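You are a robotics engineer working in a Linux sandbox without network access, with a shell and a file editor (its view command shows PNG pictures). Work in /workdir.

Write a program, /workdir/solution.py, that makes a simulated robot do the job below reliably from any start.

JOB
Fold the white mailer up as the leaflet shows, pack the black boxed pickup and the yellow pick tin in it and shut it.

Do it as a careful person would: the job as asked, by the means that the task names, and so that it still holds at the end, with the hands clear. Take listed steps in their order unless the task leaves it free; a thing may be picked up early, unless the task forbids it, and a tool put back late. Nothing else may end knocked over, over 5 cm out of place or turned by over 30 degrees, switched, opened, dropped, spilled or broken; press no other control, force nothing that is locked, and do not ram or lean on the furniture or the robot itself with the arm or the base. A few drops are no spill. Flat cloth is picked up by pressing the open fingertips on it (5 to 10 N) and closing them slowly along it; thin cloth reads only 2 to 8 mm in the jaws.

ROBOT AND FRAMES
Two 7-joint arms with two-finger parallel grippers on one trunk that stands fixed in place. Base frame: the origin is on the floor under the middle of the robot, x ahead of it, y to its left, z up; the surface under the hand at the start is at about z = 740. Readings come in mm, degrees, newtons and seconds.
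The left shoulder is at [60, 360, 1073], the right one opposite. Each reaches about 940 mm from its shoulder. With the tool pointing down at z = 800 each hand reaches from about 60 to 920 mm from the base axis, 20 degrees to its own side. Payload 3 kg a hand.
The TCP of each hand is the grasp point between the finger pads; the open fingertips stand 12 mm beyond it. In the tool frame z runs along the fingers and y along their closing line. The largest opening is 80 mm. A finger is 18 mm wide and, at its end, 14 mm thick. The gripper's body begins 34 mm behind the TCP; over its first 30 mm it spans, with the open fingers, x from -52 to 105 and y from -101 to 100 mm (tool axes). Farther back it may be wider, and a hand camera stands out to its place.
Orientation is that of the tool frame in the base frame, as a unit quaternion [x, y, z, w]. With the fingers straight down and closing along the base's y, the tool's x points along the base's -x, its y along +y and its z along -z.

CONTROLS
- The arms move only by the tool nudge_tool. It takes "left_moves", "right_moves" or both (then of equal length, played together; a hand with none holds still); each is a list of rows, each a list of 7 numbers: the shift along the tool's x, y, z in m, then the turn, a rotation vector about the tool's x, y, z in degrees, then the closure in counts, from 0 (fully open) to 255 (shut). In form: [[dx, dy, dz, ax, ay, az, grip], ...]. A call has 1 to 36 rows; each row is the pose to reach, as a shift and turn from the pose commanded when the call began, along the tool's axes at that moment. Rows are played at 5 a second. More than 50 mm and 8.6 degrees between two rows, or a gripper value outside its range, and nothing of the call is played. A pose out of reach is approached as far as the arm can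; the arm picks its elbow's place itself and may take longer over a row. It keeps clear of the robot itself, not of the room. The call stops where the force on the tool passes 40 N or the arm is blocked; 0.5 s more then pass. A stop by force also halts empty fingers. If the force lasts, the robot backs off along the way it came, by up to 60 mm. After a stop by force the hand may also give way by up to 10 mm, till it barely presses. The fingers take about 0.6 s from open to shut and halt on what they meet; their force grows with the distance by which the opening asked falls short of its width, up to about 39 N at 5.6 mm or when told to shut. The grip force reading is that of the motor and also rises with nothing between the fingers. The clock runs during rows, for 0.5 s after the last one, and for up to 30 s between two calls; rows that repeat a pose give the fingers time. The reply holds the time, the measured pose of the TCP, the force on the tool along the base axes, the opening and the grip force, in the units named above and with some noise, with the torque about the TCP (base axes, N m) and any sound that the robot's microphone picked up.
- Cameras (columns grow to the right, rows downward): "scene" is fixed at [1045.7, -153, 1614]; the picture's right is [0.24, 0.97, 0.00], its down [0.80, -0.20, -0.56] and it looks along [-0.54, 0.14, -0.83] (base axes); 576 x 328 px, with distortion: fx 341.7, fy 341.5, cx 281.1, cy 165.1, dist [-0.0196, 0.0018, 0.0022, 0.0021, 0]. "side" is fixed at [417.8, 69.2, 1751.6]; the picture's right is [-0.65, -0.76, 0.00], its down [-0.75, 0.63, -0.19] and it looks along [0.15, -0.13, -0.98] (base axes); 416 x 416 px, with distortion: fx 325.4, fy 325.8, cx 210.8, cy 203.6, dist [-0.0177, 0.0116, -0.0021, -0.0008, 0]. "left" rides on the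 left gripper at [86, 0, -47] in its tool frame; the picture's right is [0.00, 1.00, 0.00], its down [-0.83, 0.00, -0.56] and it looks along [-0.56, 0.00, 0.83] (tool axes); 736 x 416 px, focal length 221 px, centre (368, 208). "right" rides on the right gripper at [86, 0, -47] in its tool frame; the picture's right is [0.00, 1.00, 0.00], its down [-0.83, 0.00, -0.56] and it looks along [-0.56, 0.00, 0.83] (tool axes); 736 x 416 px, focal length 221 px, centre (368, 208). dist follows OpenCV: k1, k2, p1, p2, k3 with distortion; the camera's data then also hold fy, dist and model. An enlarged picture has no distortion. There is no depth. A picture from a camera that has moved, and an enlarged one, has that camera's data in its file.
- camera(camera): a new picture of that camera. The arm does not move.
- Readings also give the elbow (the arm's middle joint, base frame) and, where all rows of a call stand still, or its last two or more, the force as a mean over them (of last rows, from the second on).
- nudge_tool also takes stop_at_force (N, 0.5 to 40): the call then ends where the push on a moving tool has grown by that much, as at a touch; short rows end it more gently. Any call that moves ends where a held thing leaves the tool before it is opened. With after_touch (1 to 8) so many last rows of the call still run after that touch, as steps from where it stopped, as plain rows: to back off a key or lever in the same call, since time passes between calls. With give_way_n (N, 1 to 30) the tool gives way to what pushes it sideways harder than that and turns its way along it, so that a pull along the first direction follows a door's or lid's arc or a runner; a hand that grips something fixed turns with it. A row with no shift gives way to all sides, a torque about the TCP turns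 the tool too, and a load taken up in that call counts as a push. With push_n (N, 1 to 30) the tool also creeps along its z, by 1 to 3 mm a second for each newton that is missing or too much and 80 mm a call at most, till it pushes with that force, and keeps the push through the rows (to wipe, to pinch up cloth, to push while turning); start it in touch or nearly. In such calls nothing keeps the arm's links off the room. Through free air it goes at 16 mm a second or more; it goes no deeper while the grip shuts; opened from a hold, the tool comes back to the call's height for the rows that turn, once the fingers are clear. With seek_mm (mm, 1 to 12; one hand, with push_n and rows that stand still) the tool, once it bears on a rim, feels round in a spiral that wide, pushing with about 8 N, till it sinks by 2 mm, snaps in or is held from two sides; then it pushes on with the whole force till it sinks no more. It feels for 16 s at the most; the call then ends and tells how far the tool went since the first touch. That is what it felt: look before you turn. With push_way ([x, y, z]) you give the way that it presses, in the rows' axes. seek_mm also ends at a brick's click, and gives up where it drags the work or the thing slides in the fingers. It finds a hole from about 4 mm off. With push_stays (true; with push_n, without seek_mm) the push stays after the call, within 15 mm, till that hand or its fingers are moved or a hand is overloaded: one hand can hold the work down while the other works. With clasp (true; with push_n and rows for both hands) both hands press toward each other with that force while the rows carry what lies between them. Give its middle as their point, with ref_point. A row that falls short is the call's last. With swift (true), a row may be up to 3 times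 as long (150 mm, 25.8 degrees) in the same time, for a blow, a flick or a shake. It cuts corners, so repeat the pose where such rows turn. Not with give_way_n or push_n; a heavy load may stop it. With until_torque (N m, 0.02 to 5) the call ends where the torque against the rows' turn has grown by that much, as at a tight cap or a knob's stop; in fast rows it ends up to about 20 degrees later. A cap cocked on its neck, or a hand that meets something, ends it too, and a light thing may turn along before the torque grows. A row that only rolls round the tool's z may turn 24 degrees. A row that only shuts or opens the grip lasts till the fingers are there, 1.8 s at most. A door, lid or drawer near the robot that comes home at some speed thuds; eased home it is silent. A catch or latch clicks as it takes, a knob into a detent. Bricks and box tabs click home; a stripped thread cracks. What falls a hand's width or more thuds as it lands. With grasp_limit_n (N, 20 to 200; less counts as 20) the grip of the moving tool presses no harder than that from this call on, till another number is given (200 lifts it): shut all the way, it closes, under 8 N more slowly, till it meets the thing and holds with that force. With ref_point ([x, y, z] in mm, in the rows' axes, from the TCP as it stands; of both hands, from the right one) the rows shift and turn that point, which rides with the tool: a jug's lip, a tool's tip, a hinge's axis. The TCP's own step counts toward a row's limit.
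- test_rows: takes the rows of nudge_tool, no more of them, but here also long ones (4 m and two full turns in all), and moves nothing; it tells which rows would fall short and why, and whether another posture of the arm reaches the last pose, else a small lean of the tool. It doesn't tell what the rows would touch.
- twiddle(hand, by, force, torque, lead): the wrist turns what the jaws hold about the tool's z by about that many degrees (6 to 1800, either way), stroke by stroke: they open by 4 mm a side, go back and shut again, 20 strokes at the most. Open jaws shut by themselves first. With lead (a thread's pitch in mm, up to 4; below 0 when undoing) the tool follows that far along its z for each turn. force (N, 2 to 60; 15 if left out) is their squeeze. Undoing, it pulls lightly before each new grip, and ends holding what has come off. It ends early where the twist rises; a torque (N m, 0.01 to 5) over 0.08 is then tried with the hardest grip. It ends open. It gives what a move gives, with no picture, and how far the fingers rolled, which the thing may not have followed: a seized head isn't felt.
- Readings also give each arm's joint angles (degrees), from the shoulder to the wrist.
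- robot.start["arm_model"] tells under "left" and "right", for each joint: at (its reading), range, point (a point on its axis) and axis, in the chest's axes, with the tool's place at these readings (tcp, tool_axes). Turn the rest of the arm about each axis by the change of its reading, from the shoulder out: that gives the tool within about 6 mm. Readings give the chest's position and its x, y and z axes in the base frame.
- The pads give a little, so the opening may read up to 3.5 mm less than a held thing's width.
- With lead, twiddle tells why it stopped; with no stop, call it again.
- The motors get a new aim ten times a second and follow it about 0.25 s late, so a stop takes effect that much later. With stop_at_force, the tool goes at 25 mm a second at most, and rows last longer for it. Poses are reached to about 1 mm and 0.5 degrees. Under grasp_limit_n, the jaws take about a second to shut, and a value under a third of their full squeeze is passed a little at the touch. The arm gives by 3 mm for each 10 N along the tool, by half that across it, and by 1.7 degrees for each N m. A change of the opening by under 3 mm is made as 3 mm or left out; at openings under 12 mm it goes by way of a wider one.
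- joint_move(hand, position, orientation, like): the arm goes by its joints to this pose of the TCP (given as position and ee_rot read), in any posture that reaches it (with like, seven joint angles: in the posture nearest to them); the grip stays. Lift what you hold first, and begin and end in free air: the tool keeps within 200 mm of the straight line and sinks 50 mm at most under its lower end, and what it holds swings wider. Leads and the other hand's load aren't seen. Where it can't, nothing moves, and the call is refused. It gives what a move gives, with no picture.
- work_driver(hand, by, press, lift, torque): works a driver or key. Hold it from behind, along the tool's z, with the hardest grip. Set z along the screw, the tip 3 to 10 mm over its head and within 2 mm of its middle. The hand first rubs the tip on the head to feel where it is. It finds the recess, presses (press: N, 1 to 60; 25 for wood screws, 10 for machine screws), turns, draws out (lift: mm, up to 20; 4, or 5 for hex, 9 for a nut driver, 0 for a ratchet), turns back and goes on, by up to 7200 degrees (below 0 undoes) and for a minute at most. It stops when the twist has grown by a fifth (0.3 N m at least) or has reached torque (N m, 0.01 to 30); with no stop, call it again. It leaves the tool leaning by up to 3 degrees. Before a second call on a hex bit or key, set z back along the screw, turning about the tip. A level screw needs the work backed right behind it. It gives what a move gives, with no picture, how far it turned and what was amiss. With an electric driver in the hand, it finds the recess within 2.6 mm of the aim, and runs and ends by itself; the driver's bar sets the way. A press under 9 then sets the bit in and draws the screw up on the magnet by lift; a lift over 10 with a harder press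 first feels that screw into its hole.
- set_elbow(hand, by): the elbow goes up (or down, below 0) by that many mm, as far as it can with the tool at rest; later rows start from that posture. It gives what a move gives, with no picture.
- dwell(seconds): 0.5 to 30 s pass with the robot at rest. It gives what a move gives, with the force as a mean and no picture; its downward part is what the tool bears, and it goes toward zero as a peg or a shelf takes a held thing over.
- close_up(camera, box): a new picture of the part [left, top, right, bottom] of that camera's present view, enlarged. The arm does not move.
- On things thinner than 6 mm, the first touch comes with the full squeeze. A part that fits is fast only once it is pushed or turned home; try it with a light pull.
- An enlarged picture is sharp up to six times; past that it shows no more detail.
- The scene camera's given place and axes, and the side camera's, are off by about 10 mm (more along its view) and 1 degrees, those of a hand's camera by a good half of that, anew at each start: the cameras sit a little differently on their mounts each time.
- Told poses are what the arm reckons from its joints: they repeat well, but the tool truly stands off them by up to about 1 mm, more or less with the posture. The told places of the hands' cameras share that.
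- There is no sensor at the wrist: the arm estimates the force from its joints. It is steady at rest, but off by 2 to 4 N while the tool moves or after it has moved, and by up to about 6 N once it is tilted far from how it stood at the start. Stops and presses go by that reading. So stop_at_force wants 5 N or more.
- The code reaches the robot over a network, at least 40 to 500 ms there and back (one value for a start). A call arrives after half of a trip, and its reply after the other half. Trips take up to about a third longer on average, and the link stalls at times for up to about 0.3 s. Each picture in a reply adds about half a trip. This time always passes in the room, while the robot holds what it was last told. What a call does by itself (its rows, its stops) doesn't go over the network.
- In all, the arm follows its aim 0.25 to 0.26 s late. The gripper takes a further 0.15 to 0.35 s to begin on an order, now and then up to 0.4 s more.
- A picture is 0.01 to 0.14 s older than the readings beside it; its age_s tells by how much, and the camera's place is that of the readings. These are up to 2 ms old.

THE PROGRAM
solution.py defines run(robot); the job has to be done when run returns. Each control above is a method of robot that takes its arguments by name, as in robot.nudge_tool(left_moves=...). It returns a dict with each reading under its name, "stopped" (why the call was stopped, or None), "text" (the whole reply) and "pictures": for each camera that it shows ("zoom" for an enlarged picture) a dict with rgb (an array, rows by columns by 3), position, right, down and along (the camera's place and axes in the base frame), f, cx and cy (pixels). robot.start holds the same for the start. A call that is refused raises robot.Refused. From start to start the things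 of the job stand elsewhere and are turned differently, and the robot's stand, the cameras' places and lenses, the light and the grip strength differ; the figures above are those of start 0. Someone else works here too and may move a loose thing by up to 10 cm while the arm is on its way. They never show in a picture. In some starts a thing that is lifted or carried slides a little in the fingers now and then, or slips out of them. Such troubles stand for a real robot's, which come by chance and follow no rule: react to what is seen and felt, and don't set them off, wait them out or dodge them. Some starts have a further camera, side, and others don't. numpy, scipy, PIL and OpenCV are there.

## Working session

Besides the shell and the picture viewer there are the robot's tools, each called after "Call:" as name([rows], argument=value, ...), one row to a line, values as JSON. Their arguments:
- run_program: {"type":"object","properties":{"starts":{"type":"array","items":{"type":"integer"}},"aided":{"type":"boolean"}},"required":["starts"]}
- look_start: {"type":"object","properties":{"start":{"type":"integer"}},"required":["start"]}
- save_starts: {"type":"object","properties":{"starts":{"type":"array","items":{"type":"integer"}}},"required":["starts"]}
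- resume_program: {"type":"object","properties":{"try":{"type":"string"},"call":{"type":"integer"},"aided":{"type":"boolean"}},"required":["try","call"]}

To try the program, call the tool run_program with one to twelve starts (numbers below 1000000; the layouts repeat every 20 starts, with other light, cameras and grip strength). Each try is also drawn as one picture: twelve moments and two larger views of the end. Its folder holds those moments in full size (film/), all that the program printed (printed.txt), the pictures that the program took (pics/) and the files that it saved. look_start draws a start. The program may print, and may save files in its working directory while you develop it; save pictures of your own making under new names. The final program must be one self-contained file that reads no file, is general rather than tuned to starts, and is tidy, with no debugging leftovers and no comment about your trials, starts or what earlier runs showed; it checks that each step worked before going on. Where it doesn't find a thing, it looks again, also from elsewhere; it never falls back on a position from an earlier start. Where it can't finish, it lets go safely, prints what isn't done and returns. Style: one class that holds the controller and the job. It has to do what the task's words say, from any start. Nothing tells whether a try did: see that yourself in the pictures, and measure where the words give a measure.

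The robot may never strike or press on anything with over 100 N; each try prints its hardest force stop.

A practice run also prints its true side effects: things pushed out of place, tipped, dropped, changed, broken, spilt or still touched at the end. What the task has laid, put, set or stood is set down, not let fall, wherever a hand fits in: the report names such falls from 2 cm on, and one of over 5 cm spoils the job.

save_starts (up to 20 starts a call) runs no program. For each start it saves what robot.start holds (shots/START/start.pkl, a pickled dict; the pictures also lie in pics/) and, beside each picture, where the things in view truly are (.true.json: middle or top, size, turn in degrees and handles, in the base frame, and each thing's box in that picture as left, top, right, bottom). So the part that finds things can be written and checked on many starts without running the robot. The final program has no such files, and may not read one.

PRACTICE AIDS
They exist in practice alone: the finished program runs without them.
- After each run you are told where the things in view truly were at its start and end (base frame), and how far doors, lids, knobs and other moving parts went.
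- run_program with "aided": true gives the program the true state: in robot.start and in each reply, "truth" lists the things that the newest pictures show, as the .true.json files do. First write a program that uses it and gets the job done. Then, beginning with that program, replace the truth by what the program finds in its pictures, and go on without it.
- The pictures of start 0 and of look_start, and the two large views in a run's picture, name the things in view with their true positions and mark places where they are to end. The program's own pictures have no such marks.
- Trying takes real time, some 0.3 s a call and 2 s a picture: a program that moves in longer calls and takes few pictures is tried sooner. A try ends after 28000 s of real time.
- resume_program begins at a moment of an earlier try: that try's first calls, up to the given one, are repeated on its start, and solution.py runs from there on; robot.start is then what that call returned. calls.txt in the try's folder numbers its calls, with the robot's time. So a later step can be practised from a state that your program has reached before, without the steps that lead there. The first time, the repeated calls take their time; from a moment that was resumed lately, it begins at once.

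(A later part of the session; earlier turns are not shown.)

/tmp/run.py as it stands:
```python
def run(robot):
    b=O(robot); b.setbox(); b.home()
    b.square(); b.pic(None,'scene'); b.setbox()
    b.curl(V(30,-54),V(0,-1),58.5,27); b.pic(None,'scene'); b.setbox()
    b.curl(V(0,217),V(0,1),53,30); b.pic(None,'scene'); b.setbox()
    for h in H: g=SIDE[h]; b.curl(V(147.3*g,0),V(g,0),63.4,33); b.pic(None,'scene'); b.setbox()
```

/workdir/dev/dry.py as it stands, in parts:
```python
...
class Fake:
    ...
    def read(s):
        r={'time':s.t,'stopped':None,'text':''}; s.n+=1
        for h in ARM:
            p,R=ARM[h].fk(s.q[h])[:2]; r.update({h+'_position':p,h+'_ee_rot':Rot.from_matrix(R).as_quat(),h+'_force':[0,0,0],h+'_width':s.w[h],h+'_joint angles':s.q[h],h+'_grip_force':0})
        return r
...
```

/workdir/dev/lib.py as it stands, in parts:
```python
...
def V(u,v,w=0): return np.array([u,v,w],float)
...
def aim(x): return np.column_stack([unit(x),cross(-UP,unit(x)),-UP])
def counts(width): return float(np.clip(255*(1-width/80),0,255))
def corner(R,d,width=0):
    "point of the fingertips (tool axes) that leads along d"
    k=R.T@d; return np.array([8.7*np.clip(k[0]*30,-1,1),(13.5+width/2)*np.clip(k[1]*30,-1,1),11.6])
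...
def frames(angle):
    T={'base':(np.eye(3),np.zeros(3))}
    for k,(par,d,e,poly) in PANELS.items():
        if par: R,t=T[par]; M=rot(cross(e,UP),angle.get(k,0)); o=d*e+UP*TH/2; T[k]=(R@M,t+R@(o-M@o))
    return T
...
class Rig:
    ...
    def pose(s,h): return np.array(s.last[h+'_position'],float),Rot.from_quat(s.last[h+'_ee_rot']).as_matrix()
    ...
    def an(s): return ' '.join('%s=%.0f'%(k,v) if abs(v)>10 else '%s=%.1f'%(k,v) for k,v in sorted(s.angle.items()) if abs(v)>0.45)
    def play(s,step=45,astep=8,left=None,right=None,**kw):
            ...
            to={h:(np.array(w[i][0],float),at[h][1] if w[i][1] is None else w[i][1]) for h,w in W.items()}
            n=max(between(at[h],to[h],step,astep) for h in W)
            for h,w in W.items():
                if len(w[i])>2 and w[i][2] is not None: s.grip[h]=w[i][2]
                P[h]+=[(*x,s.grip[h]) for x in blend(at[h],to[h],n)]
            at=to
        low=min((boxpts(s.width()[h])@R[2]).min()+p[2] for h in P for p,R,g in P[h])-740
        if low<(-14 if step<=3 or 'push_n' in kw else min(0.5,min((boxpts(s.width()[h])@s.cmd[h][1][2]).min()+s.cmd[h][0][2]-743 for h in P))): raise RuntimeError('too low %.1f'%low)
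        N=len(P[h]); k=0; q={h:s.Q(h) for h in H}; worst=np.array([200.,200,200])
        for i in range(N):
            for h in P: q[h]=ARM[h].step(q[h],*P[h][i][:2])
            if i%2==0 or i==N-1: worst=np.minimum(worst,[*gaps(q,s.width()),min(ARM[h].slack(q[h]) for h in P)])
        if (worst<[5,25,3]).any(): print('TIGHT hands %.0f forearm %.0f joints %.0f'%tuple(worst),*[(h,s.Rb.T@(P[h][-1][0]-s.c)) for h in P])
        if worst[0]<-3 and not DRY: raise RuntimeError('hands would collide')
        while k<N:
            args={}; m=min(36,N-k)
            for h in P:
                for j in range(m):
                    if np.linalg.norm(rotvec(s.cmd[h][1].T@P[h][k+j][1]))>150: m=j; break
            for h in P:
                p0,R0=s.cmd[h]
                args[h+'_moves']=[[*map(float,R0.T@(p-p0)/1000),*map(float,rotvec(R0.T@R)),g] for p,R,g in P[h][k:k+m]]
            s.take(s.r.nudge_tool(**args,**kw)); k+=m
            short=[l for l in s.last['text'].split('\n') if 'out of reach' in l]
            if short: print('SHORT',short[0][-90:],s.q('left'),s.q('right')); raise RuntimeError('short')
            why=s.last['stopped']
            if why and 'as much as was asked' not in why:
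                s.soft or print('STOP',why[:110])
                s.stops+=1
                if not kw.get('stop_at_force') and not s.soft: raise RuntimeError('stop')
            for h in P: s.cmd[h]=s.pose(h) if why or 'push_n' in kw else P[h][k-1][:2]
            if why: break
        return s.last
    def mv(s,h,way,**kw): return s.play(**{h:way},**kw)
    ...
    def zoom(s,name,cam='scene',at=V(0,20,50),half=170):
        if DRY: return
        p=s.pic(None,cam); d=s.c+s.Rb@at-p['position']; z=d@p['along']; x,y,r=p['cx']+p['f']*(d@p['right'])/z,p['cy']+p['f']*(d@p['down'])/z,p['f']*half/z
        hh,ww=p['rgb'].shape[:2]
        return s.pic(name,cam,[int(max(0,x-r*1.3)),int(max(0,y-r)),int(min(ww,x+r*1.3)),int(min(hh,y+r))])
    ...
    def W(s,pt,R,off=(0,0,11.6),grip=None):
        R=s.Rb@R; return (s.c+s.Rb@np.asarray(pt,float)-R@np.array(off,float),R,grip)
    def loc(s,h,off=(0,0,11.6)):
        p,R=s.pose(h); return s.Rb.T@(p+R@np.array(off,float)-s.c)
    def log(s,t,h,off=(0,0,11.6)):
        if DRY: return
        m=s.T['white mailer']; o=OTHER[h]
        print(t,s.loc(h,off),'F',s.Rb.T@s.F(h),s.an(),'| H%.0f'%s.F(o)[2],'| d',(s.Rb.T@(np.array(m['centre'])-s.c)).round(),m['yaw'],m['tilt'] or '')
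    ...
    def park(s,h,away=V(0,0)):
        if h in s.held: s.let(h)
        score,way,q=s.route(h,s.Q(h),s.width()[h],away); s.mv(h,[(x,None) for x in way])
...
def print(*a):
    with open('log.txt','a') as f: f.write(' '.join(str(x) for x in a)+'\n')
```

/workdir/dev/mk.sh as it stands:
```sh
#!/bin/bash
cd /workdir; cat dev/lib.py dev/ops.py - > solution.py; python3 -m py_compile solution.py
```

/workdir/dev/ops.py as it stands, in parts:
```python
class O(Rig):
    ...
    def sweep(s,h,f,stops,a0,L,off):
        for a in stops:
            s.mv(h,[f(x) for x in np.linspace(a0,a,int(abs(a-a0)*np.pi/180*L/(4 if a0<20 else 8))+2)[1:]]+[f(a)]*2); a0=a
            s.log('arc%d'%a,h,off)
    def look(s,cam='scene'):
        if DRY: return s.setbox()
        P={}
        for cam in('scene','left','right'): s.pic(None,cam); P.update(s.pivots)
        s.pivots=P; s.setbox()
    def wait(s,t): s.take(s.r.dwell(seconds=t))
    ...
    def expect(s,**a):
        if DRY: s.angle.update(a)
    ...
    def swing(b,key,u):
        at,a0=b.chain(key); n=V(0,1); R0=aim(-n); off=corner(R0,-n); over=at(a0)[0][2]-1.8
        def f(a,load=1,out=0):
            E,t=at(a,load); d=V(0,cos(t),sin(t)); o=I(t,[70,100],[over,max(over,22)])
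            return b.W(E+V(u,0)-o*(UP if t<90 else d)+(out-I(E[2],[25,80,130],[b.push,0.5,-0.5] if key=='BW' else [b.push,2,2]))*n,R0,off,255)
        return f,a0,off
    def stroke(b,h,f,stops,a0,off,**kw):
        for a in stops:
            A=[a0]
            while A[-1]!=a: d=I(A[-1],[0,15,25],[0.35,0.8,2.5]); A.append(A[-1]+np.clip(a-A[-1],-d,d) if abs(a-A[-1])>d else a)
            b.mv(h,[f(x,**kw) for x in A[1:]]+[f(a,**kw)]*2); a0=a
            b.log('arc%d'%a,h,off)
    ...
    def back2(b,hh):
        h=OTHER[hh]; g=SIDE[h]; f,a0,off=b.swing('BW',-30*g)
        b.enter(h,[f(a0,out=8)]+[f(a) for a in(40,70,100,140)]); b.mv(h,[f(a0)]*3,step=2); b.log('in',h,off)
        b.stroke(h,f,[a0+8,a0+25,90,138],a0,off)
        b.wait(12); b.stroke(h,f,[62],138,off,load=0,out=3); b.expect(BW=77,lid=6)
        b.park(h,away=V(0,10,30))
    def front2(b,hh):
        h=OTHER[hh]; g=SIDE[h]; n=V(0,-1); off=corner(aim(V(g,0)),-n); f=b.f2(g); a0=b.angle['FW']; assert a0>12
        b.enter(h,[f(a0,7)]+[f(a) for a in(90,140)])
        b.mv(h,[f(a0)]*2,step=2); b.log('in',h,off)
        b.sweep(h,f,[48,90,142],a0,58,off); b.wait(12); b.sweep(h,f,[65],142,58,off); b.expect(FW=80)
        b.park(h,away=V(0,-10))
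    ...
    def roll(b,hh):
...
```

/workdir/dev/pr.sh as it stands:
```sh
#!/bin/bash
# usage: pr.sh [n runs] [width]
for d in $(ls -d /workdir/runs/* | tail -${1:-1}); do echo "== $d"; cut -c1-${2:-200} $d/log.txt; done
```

View /tmp/a.png

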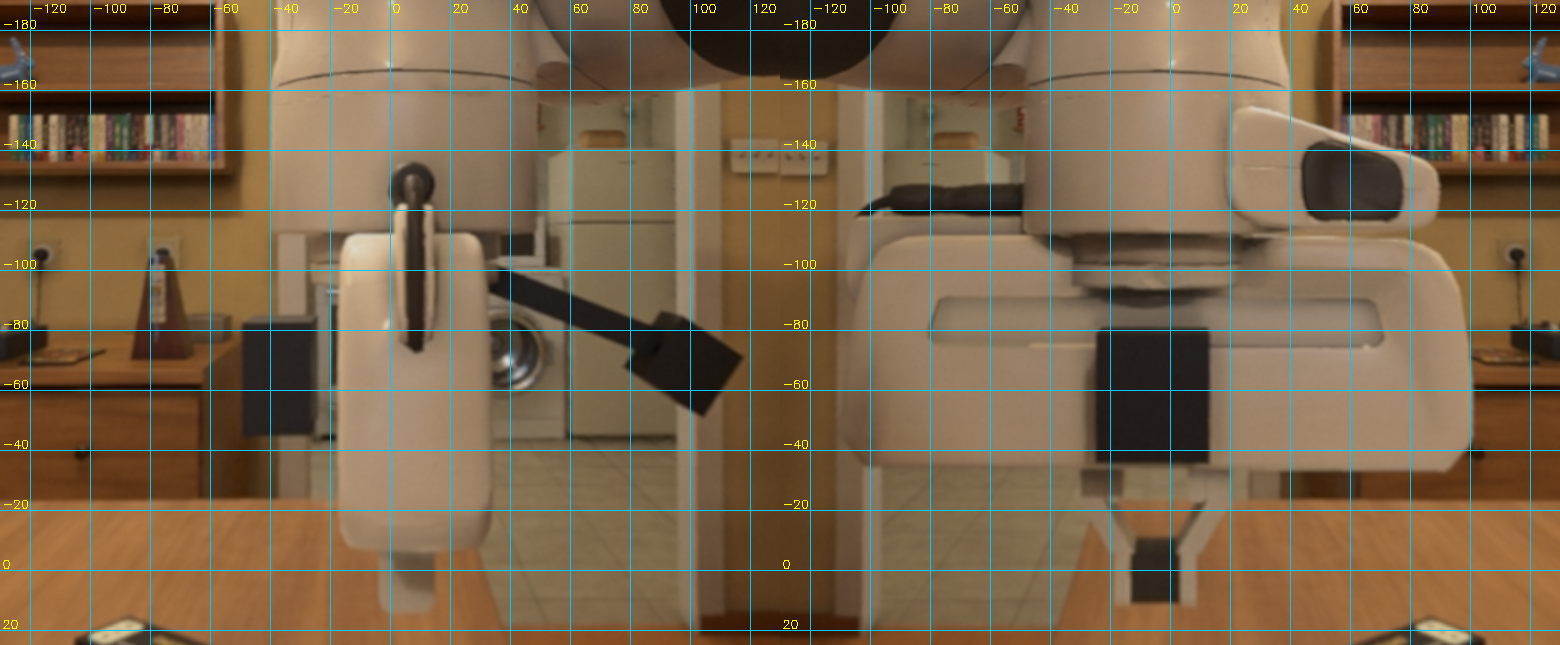

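```bash
cd /workdir
tail -22 runs/071_start6/calls.txt | cut -c1-150 | tr '\n' ';'
```

```text
230 535.3 s nudge_tool;231 536.6 s joint_move;232 539.2 s nudge_tool;233 541.1 s nudge_tool;234 544.8 s nudge_tool;235 547.6 s nudge_tool;236 551.5 s nudge_tool;237 551.6 s camera;238 551.8 s close_up;239 555.3 s nudge_tool;240 558.8 s nudge_tool;241 558.9 s camera;242 559.1 s close_up;243 562.7 s nudge_tool;244 565.1 s nudge_tool;245 565.3 s camera;246 565.5 s close_up;247 567.4 s nudge_tool;248 570.6 s nudge_tool;249 572.7 s nudge_tool;250 575.6 s nudge_tool;251 577.4 s nudge_tool;
```

```bash
cd /workdir; sh dev/mk.sh <<'EOF'
def run(robot):
    b=O(robot); b.angle={**dict(BW=78,FW=90,LIW=7,RIW=76,ROW=90,RWT=45,RBE=90,RFE=89,TF=22,lid=1),**b.angle}; b.look(); print(b.an(),b.c)
    h='right'; hh='left'; g=1; b.held={'left'}; R=b.Rb.T@b.cmd[h][1]; print(b.loc(h))
    T=lambda width,w,u=84.5:b.W(V(g*u,3,w),R,grip=counts(width))
    def st(t): b.log(t+' w%.1f g%.0f'%(b.last[h+'_width'],b.last[h+'_grip_force']),h); print('   ',[l for l in b.last['text'].split('\n') if 'lick' in l.lower() or 'sound' in l.lower() or 'heard' in l.lower()])
    u0=b.loc(h)[0]
    for w,z in((70,32),(56,27),(42,24),(30,23),(20,22),(13,22)):
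        b.mv(h,[T(w,z,I(w,[40,80],[84.5,u0]))]*2); st('close')
    for z in(20,18,16,14,12):
        b.mv(h,[T(13,z)]*3,step=2); st('down')
    b.mv(h,[T(0,14)]*5); st('pinch')
    b.mv(h,[T(30,16)]*5); st('open')
    b.mv(h,[T(30,80)],step=10); st('up'); b.park(h)
    b.mv(hh,[(*b.pose(hh),counts(30))]*5); b.mv(hh,[(b.pose(hh)[0]+60*UP,None)],step=10); b.held=set(); b.park(hh)
    b.angle={}; b.look(); print(b.an()); b.zoom('end',half=130); print(b.last['text'])
EOF
```

```text
(no output)
```

Call:
resume_program(try="071_start6", call=243, aided=true)

```text
start 6: the program crashed; ended at 572 s after 9 calls; force stops 0; side effects: mailer front is still touched; mailer right side is still touched; mailer right inner is still touched; picture: runs/072_start6/film.png
truly, at the start (base frame, mm): white mailer middle [446.0, -60.0, 741.0], turned -70.0 degrees; black boxed pickup middle [505.0, 352.0, 749.0], turned -18.0 degrees; white mailer inside top [450.0, -59.0, 743.0], turned -70.0 degrees; yellow pick tin middle [467.0, -352.0, 748.0], turned -100.0 degrees; white mailer right inner wall middle [510.0, -232.0, 741.0], turned to 0.0 degrees (shut 90.0, open 0.0); white mailer right wall top middle [498.0, -202.0, 741.0], turned to 0.0 degrees (shut 90.0, open 0.0); white mailer left lid wing middle [568.0, 89.0, 741.0], turned to 0.0 degrees (shut 90.0, open 0.0); white mailer right outer wall middle [487.0, -171.0, 741.0], turned to -0.0 degrees (shut 90.0, open 0.0); white mailer right back ear middle [561.0, -134.0, 741.0], turned to 0.0 degrees (shut 90.0, open 0.0); white mailer left back ear middle [486.0, 70.0, 741.0], turned to 0.0 degrees (shut 90.0, open 0.0); white mailer right front ear middle [407.0, -191.0, 741.0], turned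 to -0.0 degrees (shut 90.0, open 0.0); white mailer lid middle [602.0, -3.0, 741.0], turned to -0.0 degrees (shut 90.0, open 0.0); white mailer tuck flap middle [675.0, 24.0, 741.0], turned to -0.0 degrees (shut 90.0, open 0.0); white mailer right lid wing middle [636.0, -96.0, 741.0], turned to 0.0 degrees (shut 90.0, open 0.0); white mailer back wall middle [525.0, -31.0, 741.0], turned to -0.0 degrees (shut 90.0, open 0.0); white mailer left outer wall middle [406.0, 50.0, 741.0], turned to -0.0 degrees (shut 90.0, open 0.0)
truly, at the end (base frame, mm): white mailer middle [432.0, -32.0, 742.0], turned -97.0 degrees; black boxed pickup middle [505.0, 352.0, 749.0], turned -18.0 degrees; white mailer inside top [436.0, -32.0, 743.0], turned -97.0 degrees; yellow pick tin middle [467.0, -352.0, 748.0], turned -100.0 degrees; white mailer right inner wall middle [422.0, -109.0, 777.0], turned to 121.5 degrees (shut 90.0, open 0.0); white mailer right outer wall middle [421.0, -119.0, 771.0], turned to 90.2 degrees (shut 90.0, open 0.0); white mailer right wall top middle [421.0, -116.0, 803.0], turned to 47.5 degrees (shut 90.0, open 0.0); white mailer right front ear middle [391.0, -112.0, 770.0], turned to 89.7 degrees (shut 90.0, open 0.0); white mailer left front ear middle [391.0, 83.0, 770.0], turned to -1.0 degrees (shut 90.0, open 0.0); white mailer front wall middle [378.0, -25.0, 771.0], turned to 89.7 degrees (shut 90.0, open 0.0); white mailer left outer wall middle [446.0, 86.0, 742.0], turned to 0.3 degrees (shut 90.0, open 0.0); white mailer back wall middle [492.0, -39.0, 770.0], turned to 77.4 degrees (shut 90.0, open 0.0); white mailer right lid wing middle [497.0, -139.0, 851.0], turned to 0.7 degrees (shut 90.0, open 0.0); white mailer left wall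 top middle [450.0, 118.0, 742.0], turned to -1.4 degrees (shut 90.0, open 0.0); white mailer left back ear middle [505.0, 69.0, 769.0], turned to -1.0 degrees (shut 90.0, open 0.0); white mailer lid middle [509.0, -41.0, 850.0], turned to 0.5 degrees (shut 90.0, open 0.0)
truly, parts that move: white mailer right inner wall turns from 90 (shut) to 0 (open) degrees: 0 at the start, 0 to 121.5 on the way, 121.5 at the end; white mailer right wall top turns from 90 (shut) to 0 (open) degrees: 0 at the start, 0 to 56.5 on the way, 47.5 at the end; white mailer left lid wing turns from 90 (shut) to 0 (open) degrees: 0 at the start, 0 to 0 on the way, 0 at the end; white mailer right outer wall turns from 90 (shut) to 0 (open) degrees: -0 at the start, -0 to 90.4 on the way, 90.2 at the end; white mailer right back ear turns from 90 (shut) to 0 (open) degrees: 0 at the start, 0 to 93.5 on the way, 93.5 at the end; white mailer left back ear turns from 90 (shut) to 0 (open) degrees: 0 at the start, -1 to 0 on the way, -1 at the end; white mailer right front ear turns from 90 (shut) to 0 (open) degrees: -0 at the start, -0 to 90.1 on the way, 89.7 at the end; white mailer lid turns from 90 (shut) to 0 (open) degrees: -0 at the start, -0 to 1.2 on the way, 0.5 at the end
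Traceback (most recent call last):
  File "solution.py", line 505, in run
    b.mv(h,[T(w,z,I(w,[40,80],[84.5,u0]))]*2); st('close')
    ~~~~^^^^^^^^^^^^^^^^^^^^^^^^^^^^^^^^^^^^^
  File "solution.py", line 210, in mv
    def mv(s,h,way,**kw): return s.play(**{h:way},**kw)
                                 ~~~~~~^^^^^^^^^^^^^^^^
  File "solution.py", line 206, in play
    if not kw.get('stop_at_force') and not s.soft: raise RuntimeError('stop')
                                                   ^^^^^^^^^^^^^^^^^^^^^^^^^^
RuntimeError: stop
```

```bash
cd /workdir; sh dev/pr.sh 1 210 | grep -v '^enter' | sed 's/LBE=[^ ]* //;s/LFE=[^ ]* //;s/LIW=[^ ]* //;s/LWT=[^ ]* //;s/RLW=[^ ]* //;s/TF=22 //' | grep -v '^    \[\]'; ls runs/072*
```

```text
== /workdir/runs/072_start6
BW=76 FW=90 RBE=94 RFE=90 RIW=76 ROW=90 RWT=56 lid=0.5 [431.7 -29.5 740. ]
[95.1  2.7 35.7]
close w70.2 g0 [92.4  2.4 31.8] F [-1.5 -2.2  0.2] BW=76 FW=90 RBE=94 RFE=89 RIW=82 ROW=88 RWT=56 lid=0.5 | H12 | d [0. 0. 1.] -97.0 
TIGHT hands 4 forearm 138 joints 29 ('right', array([88.8,  3. , 38.6]))
close w56.4 g1 [88.6  2.7 26.4] F [-1.6 -0.6 -0.3] BW=76 FW=90 RBE=94 RFE=89 RIW=93 ROW=88 RWT=53 lid=0.5 | H11 | d [0. 0. 1.] -97.0 
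TIGHT hands -0 forearm 134 joints 28 ('right', array([85.1,  3. , 35.6]))
close w42.6 g1 [84.9  2.5 24.5] F [-1.5 -1.7  2.9] BW=76 FW=90 RBE=94 RFE=89 RIW=99 ROW=89 RWT=51 lid=0.5 | H11 | d [0. 0. 1.] -97.0 
TIGHT hands 1 forearm 135 joints 28 ('right', array([84.6,  3. , 34.6]))
close w30.3 g2 [83.6  2.5 23.6] F [-4.6 -1.4  2.1] BW=76 FW=90 RBE=94 RFE=89 RIW=105 ROW=89 RWT=50 lid=0.5 | H10 | d [ 3. -0.  1.] -97.0 
TIGHT hands 1 forearm 133 joints 28 ('right', array([84.6,  3. , 33.6]))
close w21.9 g10 [84.2  2.8 22.2] F [-0.5 -2.2  5. ] BW=76 FW=90 RBE=94 RFE=90 RIW=112 ROW=89 RWT=48 lid=0.5 | H10 | d [ 4. -0.  2.] -97.0 
TIGHT hands 1 forearm 132 joints 28 ('right', array([84.6,  3. , 33.6]))
STOP stopped in row 2 (right hand): the held thing left the tool; the commanded pose is now the measured one
calls.txt
film
film.png
log.txt
pics
printed.txt
solution.py
```

```bash
cd /workdir; python3 - <<'EOF'
s=open('dev/lib.py').read()
old="""            if why and 'as much as was asked' not in why:"""
new="""            if why and 'left the tool' in why and again<4:
                print('left-tool',why[:30]); again+=1; k-=m-min(m-1,max(0,int(why.split('row')[1].split()[0])-1))
                for h in P: s.cmd[h]=s.pose(h)
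                continue
            if why and 'as much as was asked' not in why:"""
assert old in s
s=s.replace(old,new).replace("N=len(P[h]); k=0;","N=len(P[h]); k=again=0;").replace("if (worst<[5,25,3]).any()","if (worst<[-1,25,3]).any()")
open('dev/lib.py','w').write(s)
t=open('solution.py').read(); open('/tmp/run.py','w').write(t[t.index('def run(robot)'):])
EOF
sh dev/mk.sh </tmp/run.py
cat > dev/p.sh <<'EOF'
#!/bin/bash
# last log without listed keys
sh /workdir/dev/pr.sh 1 ${2:-200} | grep -v '^enter' | sed -E "s/($1)=[^ ]* //g" | grep -v '^    \[\]'
EOF
```

```text
(no output)
```

Call:
resume_program(try="071_start6", call=243, aided=true)

```text
start 6: the program crashed; ended at 583 s after 16 calls; force stops 0; side effects: mailer front is still touched; mailer right inner is still touched; mailer right roll is still touched; picture: runs/073_start6/film.png
truly, at the start (base frame, mm): white mailer middle [446.0, -60.0, 741.0], turned -70.0 degrees; black boxed pickup middle [505.0, 352.0, 749.0], turned -18.0 degrees; white mailer inside top [450.0, -59.0, 743.0], turned -70.0 degrees; yellow pick tin middle [467.0, -352.0, 748.0], turned -100.0 degrees; white mailer right inner wall middle [510.0, -232.0, 741.0], turned to 0.0 degrees (shut 90.0, open 0.0); white mailer right wall top middle [498.0, -202.0, 741.0], turned to 0.0 degrees (shut 90.0, open 0.0); white mailer left lid wing middle [568.0, 89.0, 741.0], turned to 0.0 degrees (shut 90.0, open 0.0); white mailer right outer wall middle [487.0, -171.0, 741.0], turned to -0.0 degrees (shut 90.0, open 0.0); white mailer right back ear middle [561.0, -134.0, 741.0], turned to 0.0 degrees (shut 90.0, open 0.0); white mailer left back ear middle [486.0, 70.0, 741.0], turned to 0.0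 degrees (shut 90.0, open 0.0); white mailer right front ear middle [407.0, -191.0, 741.0], turned to -0.0 degrees (shut 90.0, open 0.0); white mailer lid middle [602.0, -3.0, 741.0], turned to -0.0 degrees (shut 90.0, open 0.0); white mailer tuck flap middle [675.0, 24.0, 741.0], turned to -0.0 degrees (shut 90.0, open 0.0); white mailer right lid wing middle [636.0, -96.0, 741.0], turned to 0.0 degrees (shut 90.0, open 0.0); white mailer back wall middle [525.0, -31.0, 741.0], turned to -0.0 degrees (shut 90.0, open 0.0); white mailer left outer wall middle [406.0, 50.0, 741.0], turned to -0.0 degrees (shut 90.0, open 0.0)
truly, at the end (base frame, mm): white mailer middle [431.0, -31.0, 741.0], turned -97.0 degrees; black boxed pickup middle [505.0, 352.0, 749.0], turned -18.0 degrees; white mailer inside top [435.0, -31.0, 743.0], turned -97.0 degrees; yellow pick tin middle [467.0, -352.0, 748.0], turned -100.0 degrees; white mailer right outer wall middle [421.0, -119.0, 771.0], turned to 89.5 degrees (shut 90.0, open 0.0); white mailer right inner wall middle [422.0, -104.0, 777.0], turned to 112.2 degrees (shut 90.0, open 0.0); white mailer right wall top middle [421.0, -116.0, 803.0], turned to 49.7 degrees (shut 90.0, open 0.0); white mailer right front ear middle [391.0, -111.0, 770.0], turned to 89.5 degrees (shut 90.0, open 0.0); white mailer left front ear middle [391.0, 84.0, 770.0], turned to -0.9 degrees (shut 90.0, open 0.0); white mailer front wall middle [378.0, -24.0, 771.0], turned to 90.1 degrees (shut 90.0, open 0.0); white mailer left outer wall middle [446.0, 87.0, 742.0], turned to 0.3 degrees (shut 90.0, open 0.0); white mailer back wall middle [490.0, -38.0, 771.0], turned to 80.2 degrees (shut 90.0, open 0.0); white mailer right lid wing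 middle [491.0, -137.0, 852.0], turned to 0.7 degrees (shut 90.0, open 0.0); white mailer left wall top middle [450.0, 119.0, 742.0], turned to -1.4 degrees (shut 90.0, open 0.0); white mailer left back ear middle [503.0, 70.0, 769.0], turned to -1.0 degrees (shut 90.0, open 0.0); white mailer lid middle [503.0, -39.0, 851.0], turned to 0.5 degrees (shut 90.0, open 0.0)
truly, parts that move: white mailer right inner wall turns from 90 (shut) to 0 (open) degrees: 0 at the start, 0 to 122.1 on the way, 112.2 at the end; white mailer right wall top turns from 90 (shut) to 0 (open) degrees: 0 at the start, 0 to 57.3 on the way, 49.7 at the end; white mailer left lid wing turns from 90 (shut) to 0 (open) degrees: 0 at the start, 0 to 0 on the way, 0 at the end; white mailer right outer wall turns from 90 (shut) to 0 (open) degrees: -0 at the start, -0 to 90.5 on the way, 89.5 at the end; white mailer right back ear turns from 90 (shut) to 0 (open) degrees: 0 at the start, 0 to 93.5 on the way, 93.5 at the end; white mailer left back ear turns from 90 (shut) to 0 (open) degrees: 0 at the start, -1 to 0 on the way, -1 at the end; white mailer right front ear turns from 90 (shut) to 0 (open) degrees: -0 at the start, -0 to 89.9 on the way, 89.5 at the end; white mailer lid turns from 90 (shut) to 0 (open) degrees: -0 at the start, -0 to 0.5 on the way, 0.5 at the end
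Traceback (most recent call last):
  File "solution.py", line 514, in run
    b.mv(h,[T(30,80)],step=10); st('up'); b.park(h)
    ~~~~^^^^^^^^^^^^^^^^^^^^^^
  File "solution.py", line 214, in mv
    def mv(s,h,way,**kw): return s.play(**{h:way},**kw)
                                 ~~~~~~^^^^^^^^^^^^^^^^
  File "solution.py", line 190, in play
    if worst[0]<-3 and not DRY: raise RuntimeError('hands would collide')
                                ^^^^^^^^^^^^^^^^^^^^^^^^^^^^^^^^^^^^^^^^^
RuntimeError: hands would collide
```

```bash
cd /workdir; sh dev/p.sh 'LBE|LFE|LIW|LWT|RLW|TF|lid' | tail -n +8; ls runs/073*
```

```text
close w21.6 g11 [84.   2.7 22.3] F [-2.1 -1.8  4.6] BW=76 FW=90 RBE=94 RFE=90 RIW=112 ROW=89 RWT=48 | H8 | d [ 4. -0.  1.] -97.0 
close w16.2 g20 [85.1  3.1 22. ] F [ 2.9 -1.3  4.4] BW=77 FW=90 RBE=94 RFE=90 RIW=117 ROW=90 RWT=50 | H9 | d [ 3. -0.  1.] -97.0 
down w15.9 g17 [85.5  3.  21.7] F [3.4 0.2 8.8] BW=78 FW=90 RBE=94 RFE=90 RIW=117 ROW=90 RWT=51 | H11 | d [ 3. -0.  1.] -97.0 
down w15.3 g16 [85.7  3.1 21.5] F [ 6.1 -1.7 12.5] BW=78 FW=90 RBE=94 RFE=90 RIW=117 ROW=90 RWT=52 | H9 | d [ 3. -0.  1.] -97.0 
down w13.8 g8 [86.6  3.2 19.4] F [ 5.  -1.9 13.2] BW=79 FW=90 RBE=94 RFE=90 RIW=121 ROW=90 RWT=51 | H9 | d [ 3. -0.  1.] -97.0 
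down w14.1 g9 [86.4  3.2 16. ] F [ 4.6 -1.5  9. ] BW=80 FW=90 RBE=94 RFE=90 RIW=122 ROW=90 RWT=50 | H9 | d [ 3. -0.  1.] -97.0 
down w13.8 g8 [86.4  3.3 15.9] F [ 6.2 -2.6 15.3] BW=80 FW=90 RBE=94 RFE=90 RIW=121 ROW=90 RWT=51 | H12 | d [ 3. -0.  1.] -97.0 
pinch w9.0 g35 [87.9  3.4 15.8] F [ 6.5 -0.5  5.8] BW=80 FW=90 RBE=94 RFE=90 RIW=122 ROW=90 RWT=57 | H10 | d [ 2. -1.  1.] -97.0 
open w30.0 g0 [84.9  2.5 16.2] F [-1.  -0.5  0.8] BW=80 FW=90 RBE=94 RFE=90 RIW=112 ROW=90 RWT=50 | H10 | d [ 2. -1.  1.] -97.0 
TIGHT hands -3 forearm 130 joints 28 ('right', array([84.6,  3. , 91.6]))
calls.txt
film
film.png
log.txt
pics
printed.txt
solution.py
```

```bash
cd /workdir
sh dev/mk.sh <<'EOF'
def run(robot):
    b=O(robot); b.angle={**dict(BW=78,FW=90,LIW=7,RIW=76,ROW=90,RWT=45,RBE=90,RFE=89,TF=22,lid=1),**b.angle}; b.look(); print(b.an(),b.c)
    h='right'; hh='left'; g=1; b.held={'left'}; R=b.Rb.T@b.cmd[h][1]; print(b.loc(h))
    T=lambda width,w,u=84.5:b.W(V(g*u,7,w),R,grip=counts(width))
    def st(t): b.log(t+' w%.1f g%.0f'%(b.last[h+'_width'],b.last[h+'_grip_force']),h); print('   ',[l for l in b.last['text'].split('\n') if 'lick' in l.lower() or 'sound' in l.lower() or 'heard' in l.lower()])
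    u0=b.loc(h)[0]; b.soft=True
    b.mv(h,[T(w,z,I(w,[40,80],[86,u0])) for w,z in((70,32),(56,27),(48,22),(48,18))]); st('close')
    for z in(15,13,11,9,7):
        b.mv(h,[T(48,z,86)]*3,step=2); st('down')
    for w in(38,28,20,14):
        b.mv(h,[T(w,7,86)]*4,step=2); st('close')
    b.mv(h,[T(0,7,86)]*5); st('pinch')
    b.mv(h,[T(30,7,86)]*5); st('open')
    b.mv(h,[T(30,14,86)]*3,step=2); st('open')
    b.mv(h,[T(30,80,86)],step=10); st('up'); b.park(h)
    b.angle={}; b.look(); print(b.an()); b.zoom('end',half=130)
EOF
```

```text
(no output)
```

Call:
resume_program(try="071_start6", call=243, aided=true)

```text
start 6: the program ran to its end; ended at 592 s after 23 calls; force stops 0; side effects: mailer front is still touched; picture: runs/074_start6/film.png
truly, at the start (base frame, mm): white mailer middle [446.0, -60.0, 741.0], turned -70.0 degrees; black boxed pickup middle [505.0, 352.0, 749.0], turned -18.0 degrees; white mailer inside top [450.0, -59.0, 743.0], turned -70.0 degrees; yellow pick tin middle [467.0, -352.0, 748.0], turned -100.0 degrees; white mailer right inner wall middle [510.0, -232.0, 741.0], turned to 0.0 degrees (shut 90.0, open 0.0); white mailer right wall top middle [498.0, -202.0, 741.0], turned to 0.0 degrees (shut 90.0, open 0.0); white mailer left lid wing middle [568.0, 89.0, 741.0], turned to 0.0 degrees (shut 90.0, open 0.0); white mailer right outer wall middle [487.0, -171.0, 741.0], turned to -0.0 degrees (shut 90.0, open 0.0); white mailer right back ear middle [561.0, -134.0, 741.0], turned to 0.0 degrees (shut 90.0, open 0.0); white mailer left back ear middle [486.0, 70.0, 741.0], turned to 0.0 degrees (shut 90.0, open 0.0); white mailer right front ear middle [407.0, -191.0, 741.0], turned to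 -0.0 degrees (shut 90.0, open 0.0); white mailer lid middle [602.0, -3.0, 741.0], turned to -0.0 degrees (shut 90.0, open 0.0); white mailer tuck flap middle [675.0, 24.0, 741.0], turned to -0.0 degrees (shut 90.0, open 0.0); white mailer right lid wing middle [636.0, -96.0, 741.0], turned to 0.0 degrees (shut 90.0, open 0.0); white mailer back wall middle [525.0, -31.0, 741.0], turned to -0.0 degrees (shut 90.0, open 0.0); white mailer left outer wall middle [406.0, 50.0, 741.0], turned to -0.0 degrees (shut 90.0, open 0.0)
truly, at the end (base frame, mm): white mailer middle [432.0, -31.0, 742.0], turned -97.0 degrees; black boxed pickup middle [505.0, 352.0, 749.0], turned -18.0 degrees; white mailer inside top [436.0, -31.0, 743.0], turned -97.0 degrees; yellow pick tin middle [467.0, -352.0, 748.0], turned -100.0 degrees; white mailer left front ear middle [391.0, 84.0, 770.0], turned to -0.9 degrees (shut 90.0, open 0.0); white mailer front wall middle [378.0, -24.0, 771.0], turned to 89.7 degrees (shut 90.0, open 0.0); white mailer left outer wall middle [446.0, 87.0, 742.0], turned to 0.2 degrees (shut 90.0, open 0.0); white mailer left wall top middle [450.0, 119.0, 742.0], turned to -1.4 degrees (shut 90.0, open 0.0); white mailer left back ear middle [504.0, 70.0, 769.0], turned to -1.0 degrees (shut 90.0, open 0.0); white mailer back wall middle [490.0, -38.0, 771.0], turned to 79.9 degrees (shut 90.0, open 0.0); white mailer right front ear middle [391.0, -112.0, 770.0], turned to 88.0 degrees (shut 90.0, open 0.0); white mailer left inner wall middle [454.0, 151.0, 745.0], turned to 7.3 degrees (shut 90.0, open 0.0); white mailer left lid wing middle [516.0, 58.0, 852.0], turned to 0.0 degrees (shut 90.0, open 0.0); white mailer lid middle [504.0, -39.0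, 851.0], turned to 0.5 degrees (shut 90.0, open 0.0); white mailer right inner wall middle [420.0, -129.0, 807.0], turned to 69.0 degrees (shut 90.0, open 0.0); white mailer right back ear middle [457.0, -122.0, 773.0], turned to 82.9 degrees (shut 90.0, open 0.0)
truly, parts that move: white mailer right inner wall turns from 90 (shut) to 0 (open) degrees: 0 at the start, 0 to 120.6 on the way, 69 at the end; white mailer right wall top turns from 90 (shut) to 0 (open) degrees: 0 at the start, 0 to 65.2 on the way, 34.8 at the end; white mailer left lid wing turns from 90 (shut) to 0 (open) degrees: 0 at the start, 0 to 0 on the way, 0 at the end; white mailer right outer wall turns from 90 (shut) to 0 (open) degrees: -0 at the start, -0 to 90.4 on the way, 51.7 at the end; white mailer right back ear turns from 90 (shut) to 0 (open) degrees: 0 at the start, 0 to 93.5 on the way, 82.9 at the end; white mailer left back ear turns from 90 (shut) to 0 (open) degrees: 0 at the start, -1 to 0 on the way, -1 at the end; white mailer right front ear turns from 90 (shut) to 0 (open) degrees: -0 at the start, -0 to 89.9 on the way, 88 at the end; white mailer lid turns from 90 (shut) to 0 (open) degrees: -0 at the start, -0 to 0.5 on the way, 0.5 at the end
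```

```bash
cd /workdir; sh dev/p.sh 'LBE|LFE|LIW|LWT|RLW|TF|lid' | grep -v TIGHT; ls runs/074*
```

```text
== /workdir/runs/074_start6
BW=76 FW=90 RBE=94 RFE=90 RIW=76 ROW=90 RWT=56 [431.7 -29.5 740. ]
[95.1  2.7 35.7]
close w48.0 g1 [87.   6.8 18.8] F [-1.8 -0.5  4.8] BW=76 FW=90 RBE=94 RFE=89 RIW=103 ROW=89 RWT=50 | H10 | d [1. 0. 1.] -97.0 
down w48.0 g1 [86.   6.7 16.3] F [-0.8 -1.6  5.2] BW=76 FW=90 RBE=94 RFE=89 RIW=106 ROW=89 RWT=48 | H10 | d [1. 0. 1.] -97.0 
down w48.0 g1 [85.3  6.6 16.2] F [ 0.2 -1.5 12.2] BW=76 FW=90 RBE=94 RFE=90 RIW=105 ROW=90 RWT=48 | H10 | d [1. 0. 1.] -97.0 
down w48.0 g2 [85.2  6.7 16.1] F [-0.2 -2.8 17.8] BW=76 FW=90 RBE=94 RFE=90 RIW=103 ROW=89 RWT=50 | H9 | d [1. 0. 1.] -97.0 
down w48.0 g2 [84.7  6.6 15.9] F [-0.  -3.3 23.3] BW=77 FW=90 RBE=94 RFE=90 RIW=101 ROW=90 RWT=52 | H9 | d [1. 0. 1.] -97.0 
down w48.0 g1 [84.1  7.  15.8] F [-0.1 -4.1 25.9] BW=77 FW=90 RBE=94 RFE=90 RIW=98 ROW=90 RWT=53 | H9 | d [1. 0. 1.] -97.0 
close w38.7 g3 [84.   6.9 15.7] F [-0.8 -4.9 26.1] BW=77 FW=90 RBE=94 RFE=90 RIW=102 ROW=90 RWT=54 | H9 | d [1. 0. 1.] -97.0 
close w29.1 g4 [83.7  6.9 15.7] F [ 0.7 -5.2 25.3] BW=78 FW=90 RBE=94 RFE=90 RIW=107 ROW=90 RWT=55 | H9 | d [1. 0. 1.] -97.0 
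close w21.3 g5 [83.8  6.9 15.6] F [-0.4 -3.8 24.1] BW=78 FW=90 RBE=94 RFE=89 RIW=109 ROW=89 RWT=56 | H9 | d [1. 0. 1.] -97.0 
close w16.5 g16 [84.6  7.  15.5] F [ 2.1 -4.3 26.2] BW=79 FW=90 RBE=94 RFE=90 RIW=112 ROW=90 RWT=58 | H10 | d [1. 0. 1.] -97.0 
pinch w9.0 g33 [87.9  6.9 15.2] F [ 9.9 -2.9 30.2] BW=80 FW=90 RBE=94 RFE=90 RIW=121 ROW=90 RWT=59 | H12 | d [1. 0. 1.] -97.0 
open w30.0 g0 [87.1  7.1 15.8] F [-0.7 -2.9  1.5] BW=80 FW=90 RBE=94 RFE=90 RIW=113 ROW=90 RWT=52 | H9 | d [1. 0. 1.] -97.0 
open w30.0 g0 [86.   7.1 15. ] F [-2.   1.1  5.4] BW=81 FW=90 RBE=94 RFE=89 RIW=99 ROW=89 RWT=65 | H9 | d [1. 0. 1.] -97.0 
up w30.0 g0 [86.4  6.7 79.3] F [-0.5 -0.2 -0.7] BW=80 FW=90 RBE=94 RFE=88 RIW=69 ROW=52 RWT=35 | H10 | d [1. 0. 2.] -97.0 
BW=80 FW=90 RBE=83 RFE=88 RIW=69 ROW=52 lid=0.5
calls.txt
end.png
film
film.png
log.txt
pics
printed.txt
solution.py
```

```bash
cd /workdir
grep -n dwell runs/070_start6/calls.txt | tr '\n' ';'
```

```text
142:142 298.9 s dwell;162:162 345.2 s dwell;182:182 408.6 s dwell;191:191 448.0 s dwell;203:203 481.6 s dwell;215:215 514.0 s dwell;
```

```bash
cd /workdir; python3 - <<'EOF'
s=open('dev/ops.py').read()
s=s.replace("""        b.wait(12); b.stroke(h,f,[62],138,off,load=0,out=3); b.expect(BW=77,lid=6)
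        b.park(h,away=V(0,10,30))
""","""        b.over(h)
    def over(b,h,top=150):
        g=SIDE[h]; n=V(0,1); R0=aim(-n); off=corner(R0,-n)
        def f(a,d,l=11): M,t=frames({'BW':a,'lid':l})['lid']; return b.W(M@V(-30*g,113+d,0)+t,R0,off,255)
        b.mv(h,[f(135,104,13),f(133,70),f(135,28,7)],step=8); b.log('slid',h,off)
        for a in(140,144,147,top): b.mv(h,[f(a,28,7+(a-135)/3)]*2,step=2); b.log('over%d'%a,h,off)
        b.wait(12); b.mv(h,[f(135,28,7),f(133,70),f(130,104,13)],step=8)
        f=b.swing('BW',-30*g)[0]; b.stroke(h,f,[70],130,off,load=0,out=3); b.expect(BW=87,lid=6)
        b.park(h,away=V(0,10,30)); b.look(); print(b.an())
""").replace("b.sweep(h,f,[48,90,142],a0,58,off); b.wait(12); b.sweep(h,f,[65],142,58,off); b.expect(FW=80)","b.sweep(h,f,[48,90,142,147,152,156],a0,58,off); b.wait(12); b.sweep(h,f,[70],156,58,off); b.expect(FW=87)")
open('dev/ops.py','w').write(s)
EOF
sh dev/mk.sh <<'EOF'
def run(robot):
    b=O(robot); b.angle={**dict(BW=137,FW=18,LIW=3,RIW=10,TF=22,lid=1),**b.angle}; b.look(); b.held={'left'}; b.grip['right']=255
    b.angle.update(BW=0,lid=0,TF=22); b.over('right'); b.front2('left'); b.look(); print(b.an())
EOF
```

```text
(no output)
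```

Call:
resume_program(try="070_start6", call=181, aided=true)

```text
start 6: the program ran to its end; ended at 474 s after 30 calls; force stops 0; side effects: mailer left inner is still touched; picture: runs/075_start6/film.png
truly, at the start (base frame, mm): white mailer middle [446.0, -60.0, 741.0], turned -70.0 degrees; black boxed pickup middle [505.0, 352.0, 749.0], turned -18.0 degrees; white mailer inside top [450.0, -59.0, 743.0], turned -70.0 degrees; yellow pick tin middle [467.0, -352.0, 748.0], turned -100.0 degrees; white mailer right inner wall middle [510.0, -232.0, 741.0], turned to 0.0 degrees (shut 90.0, open 0.0); white mailer right wall top middle [498.0, -202.0, 741.0], turned to 0.0 degrees (shut 90.0, open 0.0); white mailer left lid wing middle [568.0, 89.0, 741.0], turned to 0.0 degrees (shut 90.0, open 0.0); white mailer right outer wall middle [487.0, -171.0, 741.0], turned to -0.0 degrees (shut 90.0, open 0.0); white mailer right back ear middle [561.0, -134.0, 741.0], turned to 0.0 degrees (shut 90.0, open 0.0); white mailer left back ear middle [486.0, 70.0, 741.0], turned to 0.0 degrees (shut 90.0, open 0.0); white mailer right front ear middle [407.0, -191.0, 741.0], turned to -0.0 degrees (shut 90.0, open 0.0); white mailer lid middle [602.0, -3.0, 741.0], turned to -0.0 degrees (shut 90.0, open 0.0); white mailer tuck flap middle [675.0, 24.0, 741.0], turned to -0.0 degrees (shut 90.0, open 0.0); white mailer right lid wing middle [636.0, -96.0, 741.0], turned to 0.0 degrees (shut 90.0, open 0.0); white mailer back wall middle [525.0, -31.0, 741.0], turned to -0.0 degrees (shut 90.0, open 0.0); white mailer left outer wall middle [406.0, 50.0, 741.0], turned to -0.0 degrees (shut 90.0, open 0.0)
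truly, at the end (base frame, mm): white mailer middle [431.0, -31.0, 742.0], turned -97.0 degrees; black boxed pickup middle [505.0, 352.0, 749.0], turned -18.0 degrees; white mailer inside top [435.0, -32.0, 743.0], turned -97.0 degrees; yellow pick tin middle [467.0, -352.0, 748.0], turned -100.0 degrees; white mailer left inner wall middle [454.0, 150.0, 741.0], turned to 4.0 degrees (shut 90.0, open 0.0); white mailer left wall top middle [450.0, 118.0, 742.0], turned to -3.7 degrees (shut 90.0, open 0.0); white mailer left outer wall middle [446.0, 86.0, 742.0], turned to -0.6 degrees (shut 90.0, open 0.0); white mailer left front ear middle [385.0, 83.0, 770.0], turned to -14.5 degrees (shut 90.0, open 0.0); white mailer left back ear middle [513.0, 67.0, 767.0], turned to -11.8 degrees (shut 90.0, open 0.0); white mailer left lid wing middle [533.0, 55.0, 848.0], turned to 0.0 degrees (shut 90.0, open 0.0); white mailer front wall middle [377.0, -25.0, 771.0], turned to 89.0 degrees (shut 90.0, open 0.0); white mailer back wall middle [496.0, -40.0, 769.0], turned to 67.6 degrees (shut 90.0, open 0.0); white mailer right lid wing middle [508.0, -141.0, 847.0], turned to 0.0 degrees (shut 90.0, open 0.0); white mailer right back ear middle [486.0, -147.0, 766.0], turned to -11.8 degrees (shut 90.0, open 0.0); white mailer lid middle [521.0, -43.0, 847.0], turned to 7.0 degrees (shut 90.0, open 0.0); white mailer right inner wall middle [408.0, -213.0, 747.0], turned to 10.5 degrees (shut 90.0, open 0.0)
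truly, parts that move: white mailer right inner wall turns from 90 (shut) to 0 (open) degrees: 0 at the start, 0 to 10.5 on the way, 10.5 at the end; white mailer right wall top turns from 90 (shut) to 0 (open) degrees: 0 at the start, -0.2 to 0 on the way, -0.2 at the end; white mailer left lid wing turns from 90 (shut) to 0 (open) degrees: 0 at the start, 0 to 0 on the way, 0 at the end; white mailer right outer wall turns from 90 (shut) to 0 (open) degrees: -0 at the start, -0 to 2.4 on the way, 0.3 at the end; white mailer right back ear turns from 90 (shut) to 0 (open) degrees: 0 at the start, -25.3 to 0.2 on the way, -11.8 at the end; white mailer left back ear turns from 90 (shut) to 0 (open) degrees: 0 at the start, -25.3 to 0 on the way, -11.8 at the end; white mailer right front ear turns from 90 (shut) to 0 (open) degrees: -0 at the start, -30.5 to 0.1 on the way, -14.5 at the end; white mailer lid turns from 90 (shut) to 0 (open) degrees: -0 at the start, -0.1 to 19.6 on the way, 7 at the end
```

```bash
cd /workdir; sh dev/p.sh 'LIW|LWT|RLW|RIW'
```

```text
== /workdir/runs/075_start6
slid [-30.2  -8.6  61.5] F [-0.9 -0.4  1.5] BW=136 FW=18 LBE=-3.1 RBE=-3.1 TF=22 lid=5.5 | H15 | d [0. 3. 1.] -98.0 
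over140 [-30.  -13.2  56.1] F [1.  1.  2.6] BW=140 FW=18 LBE=-6.5 RBE=-6.5 TF=22 lid=9.0 | H15 | d [0. 2. 1.] -98.0 
over144 [-30.  -16.9  50.7] F [1.3 1.9 4.2] BW=142 FW=18 LBE=-12 RBE=-12 TF=22 lid=13 | H15 | d [0. 2. 2.] -98.0 
over147 [-30.  -19.4  47.1] F [0.1 2.3 3.8] BW=144 FW=18 LBE=-17 RBE=-17 TF=22 lid=15 | H15 | d [0. 2. 1.] -98.0 
over150 [-30.1 -21.4  42.7] F [0.  2.6 3.6] BW=146 FW=18 LBE=-21 RBE=-21 TF=22 lid=20 | H15 | d [0. 2. 1.] -98.0 
arc70 [-30.3 116.2  87.6] F [-0.2 -2.7  1.7] BW=69 FW=18 LBE=-12 RBE=-12 TF=103 lid=12 | H15 | d [0. 2. 1.] -98.0 
BW=68 FW=18 LBE=-12 LOW=-0.7 RBE=-12 TF=103 lid=7.0
in [ -62.7 -107.4    7.1] F [-1.2 -3.6 -0.8] BW=68 FW=19 LBE=-12 RBE=-12 TF=103 lid=7.0 | H15 | d [ 0. -0.  2.] -98.0 
arc48 [-62.7 -90.3  34.4] F [-1.  -4.3 -3.2] BW=68 FW=46 LBE=-12 LOW=-1.9 RBE=-12 TF=103 lid=7.0 | H15 | d [-0.  1.  4.] -97.0 
arc90 [-62.2 -54.2  49.7] F [-1.7 -5.3 -0.5] BW=68 FW=89 LBE=-12 LOW=-1.8 RBE=-12 TF=52 lid=7.0 | H15 | d [-0.  2.  3.] -97.0 
arc142 [-62.8 -15.9  33.3] F [ 0.4 -3.7  7.3] BW=68 FW=138 LBE=-12 LFE=-3.7 RBE=-12 RFE=-3.5 TF=52 lid=7.0 | H15 | d [-0.  2.  1.] -97.0 
arc147 [-63.  -14.2  30.6] F [ 1.7 -3.3  8.9] BW=68 FW=141 LBE=-12 LFE=-8.2 RBE=-12 RFE=-8.2 TF=52 lid=7.0 | H15 | d [-0.  2.  1.] -97.0 
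arc152 [-62.8 -12.6  28.2] F [ 1.7 -5.5 11.2] BW=68 FW=144 LBE=-12 LFE=-14 RBE=-12 RFE=-14 TF=52 lid=7.0 | H15 | d [-0.  2.  1.] -97.0 
arc156 [-63.  -11.4  26.3] F [ 4.7 -5.8 14.4] BW=68 FW=147 LBE=-12 LFE=-21 RBE=-12 RFE=-21 TF=52 lid=7.0 | H15 | d [-0.  2.  1.] -97.0 
arc70 [-61.8 -71.8  48.2] F [ 0.1 -1.   0.1] BW=68 FW=89 LBE=-12 LFE=-14 LOW=-0.6 RBE=-12 RFE=-14 TF=52 lid=7.0 | H15 | d [-0.  2.  2.] -97.0 
BW=68 FW=89 LBE=-12 LFE=-14 LOW=-0.6 RBE=-12 RFE=-14 TF=52 lid=7.0
```

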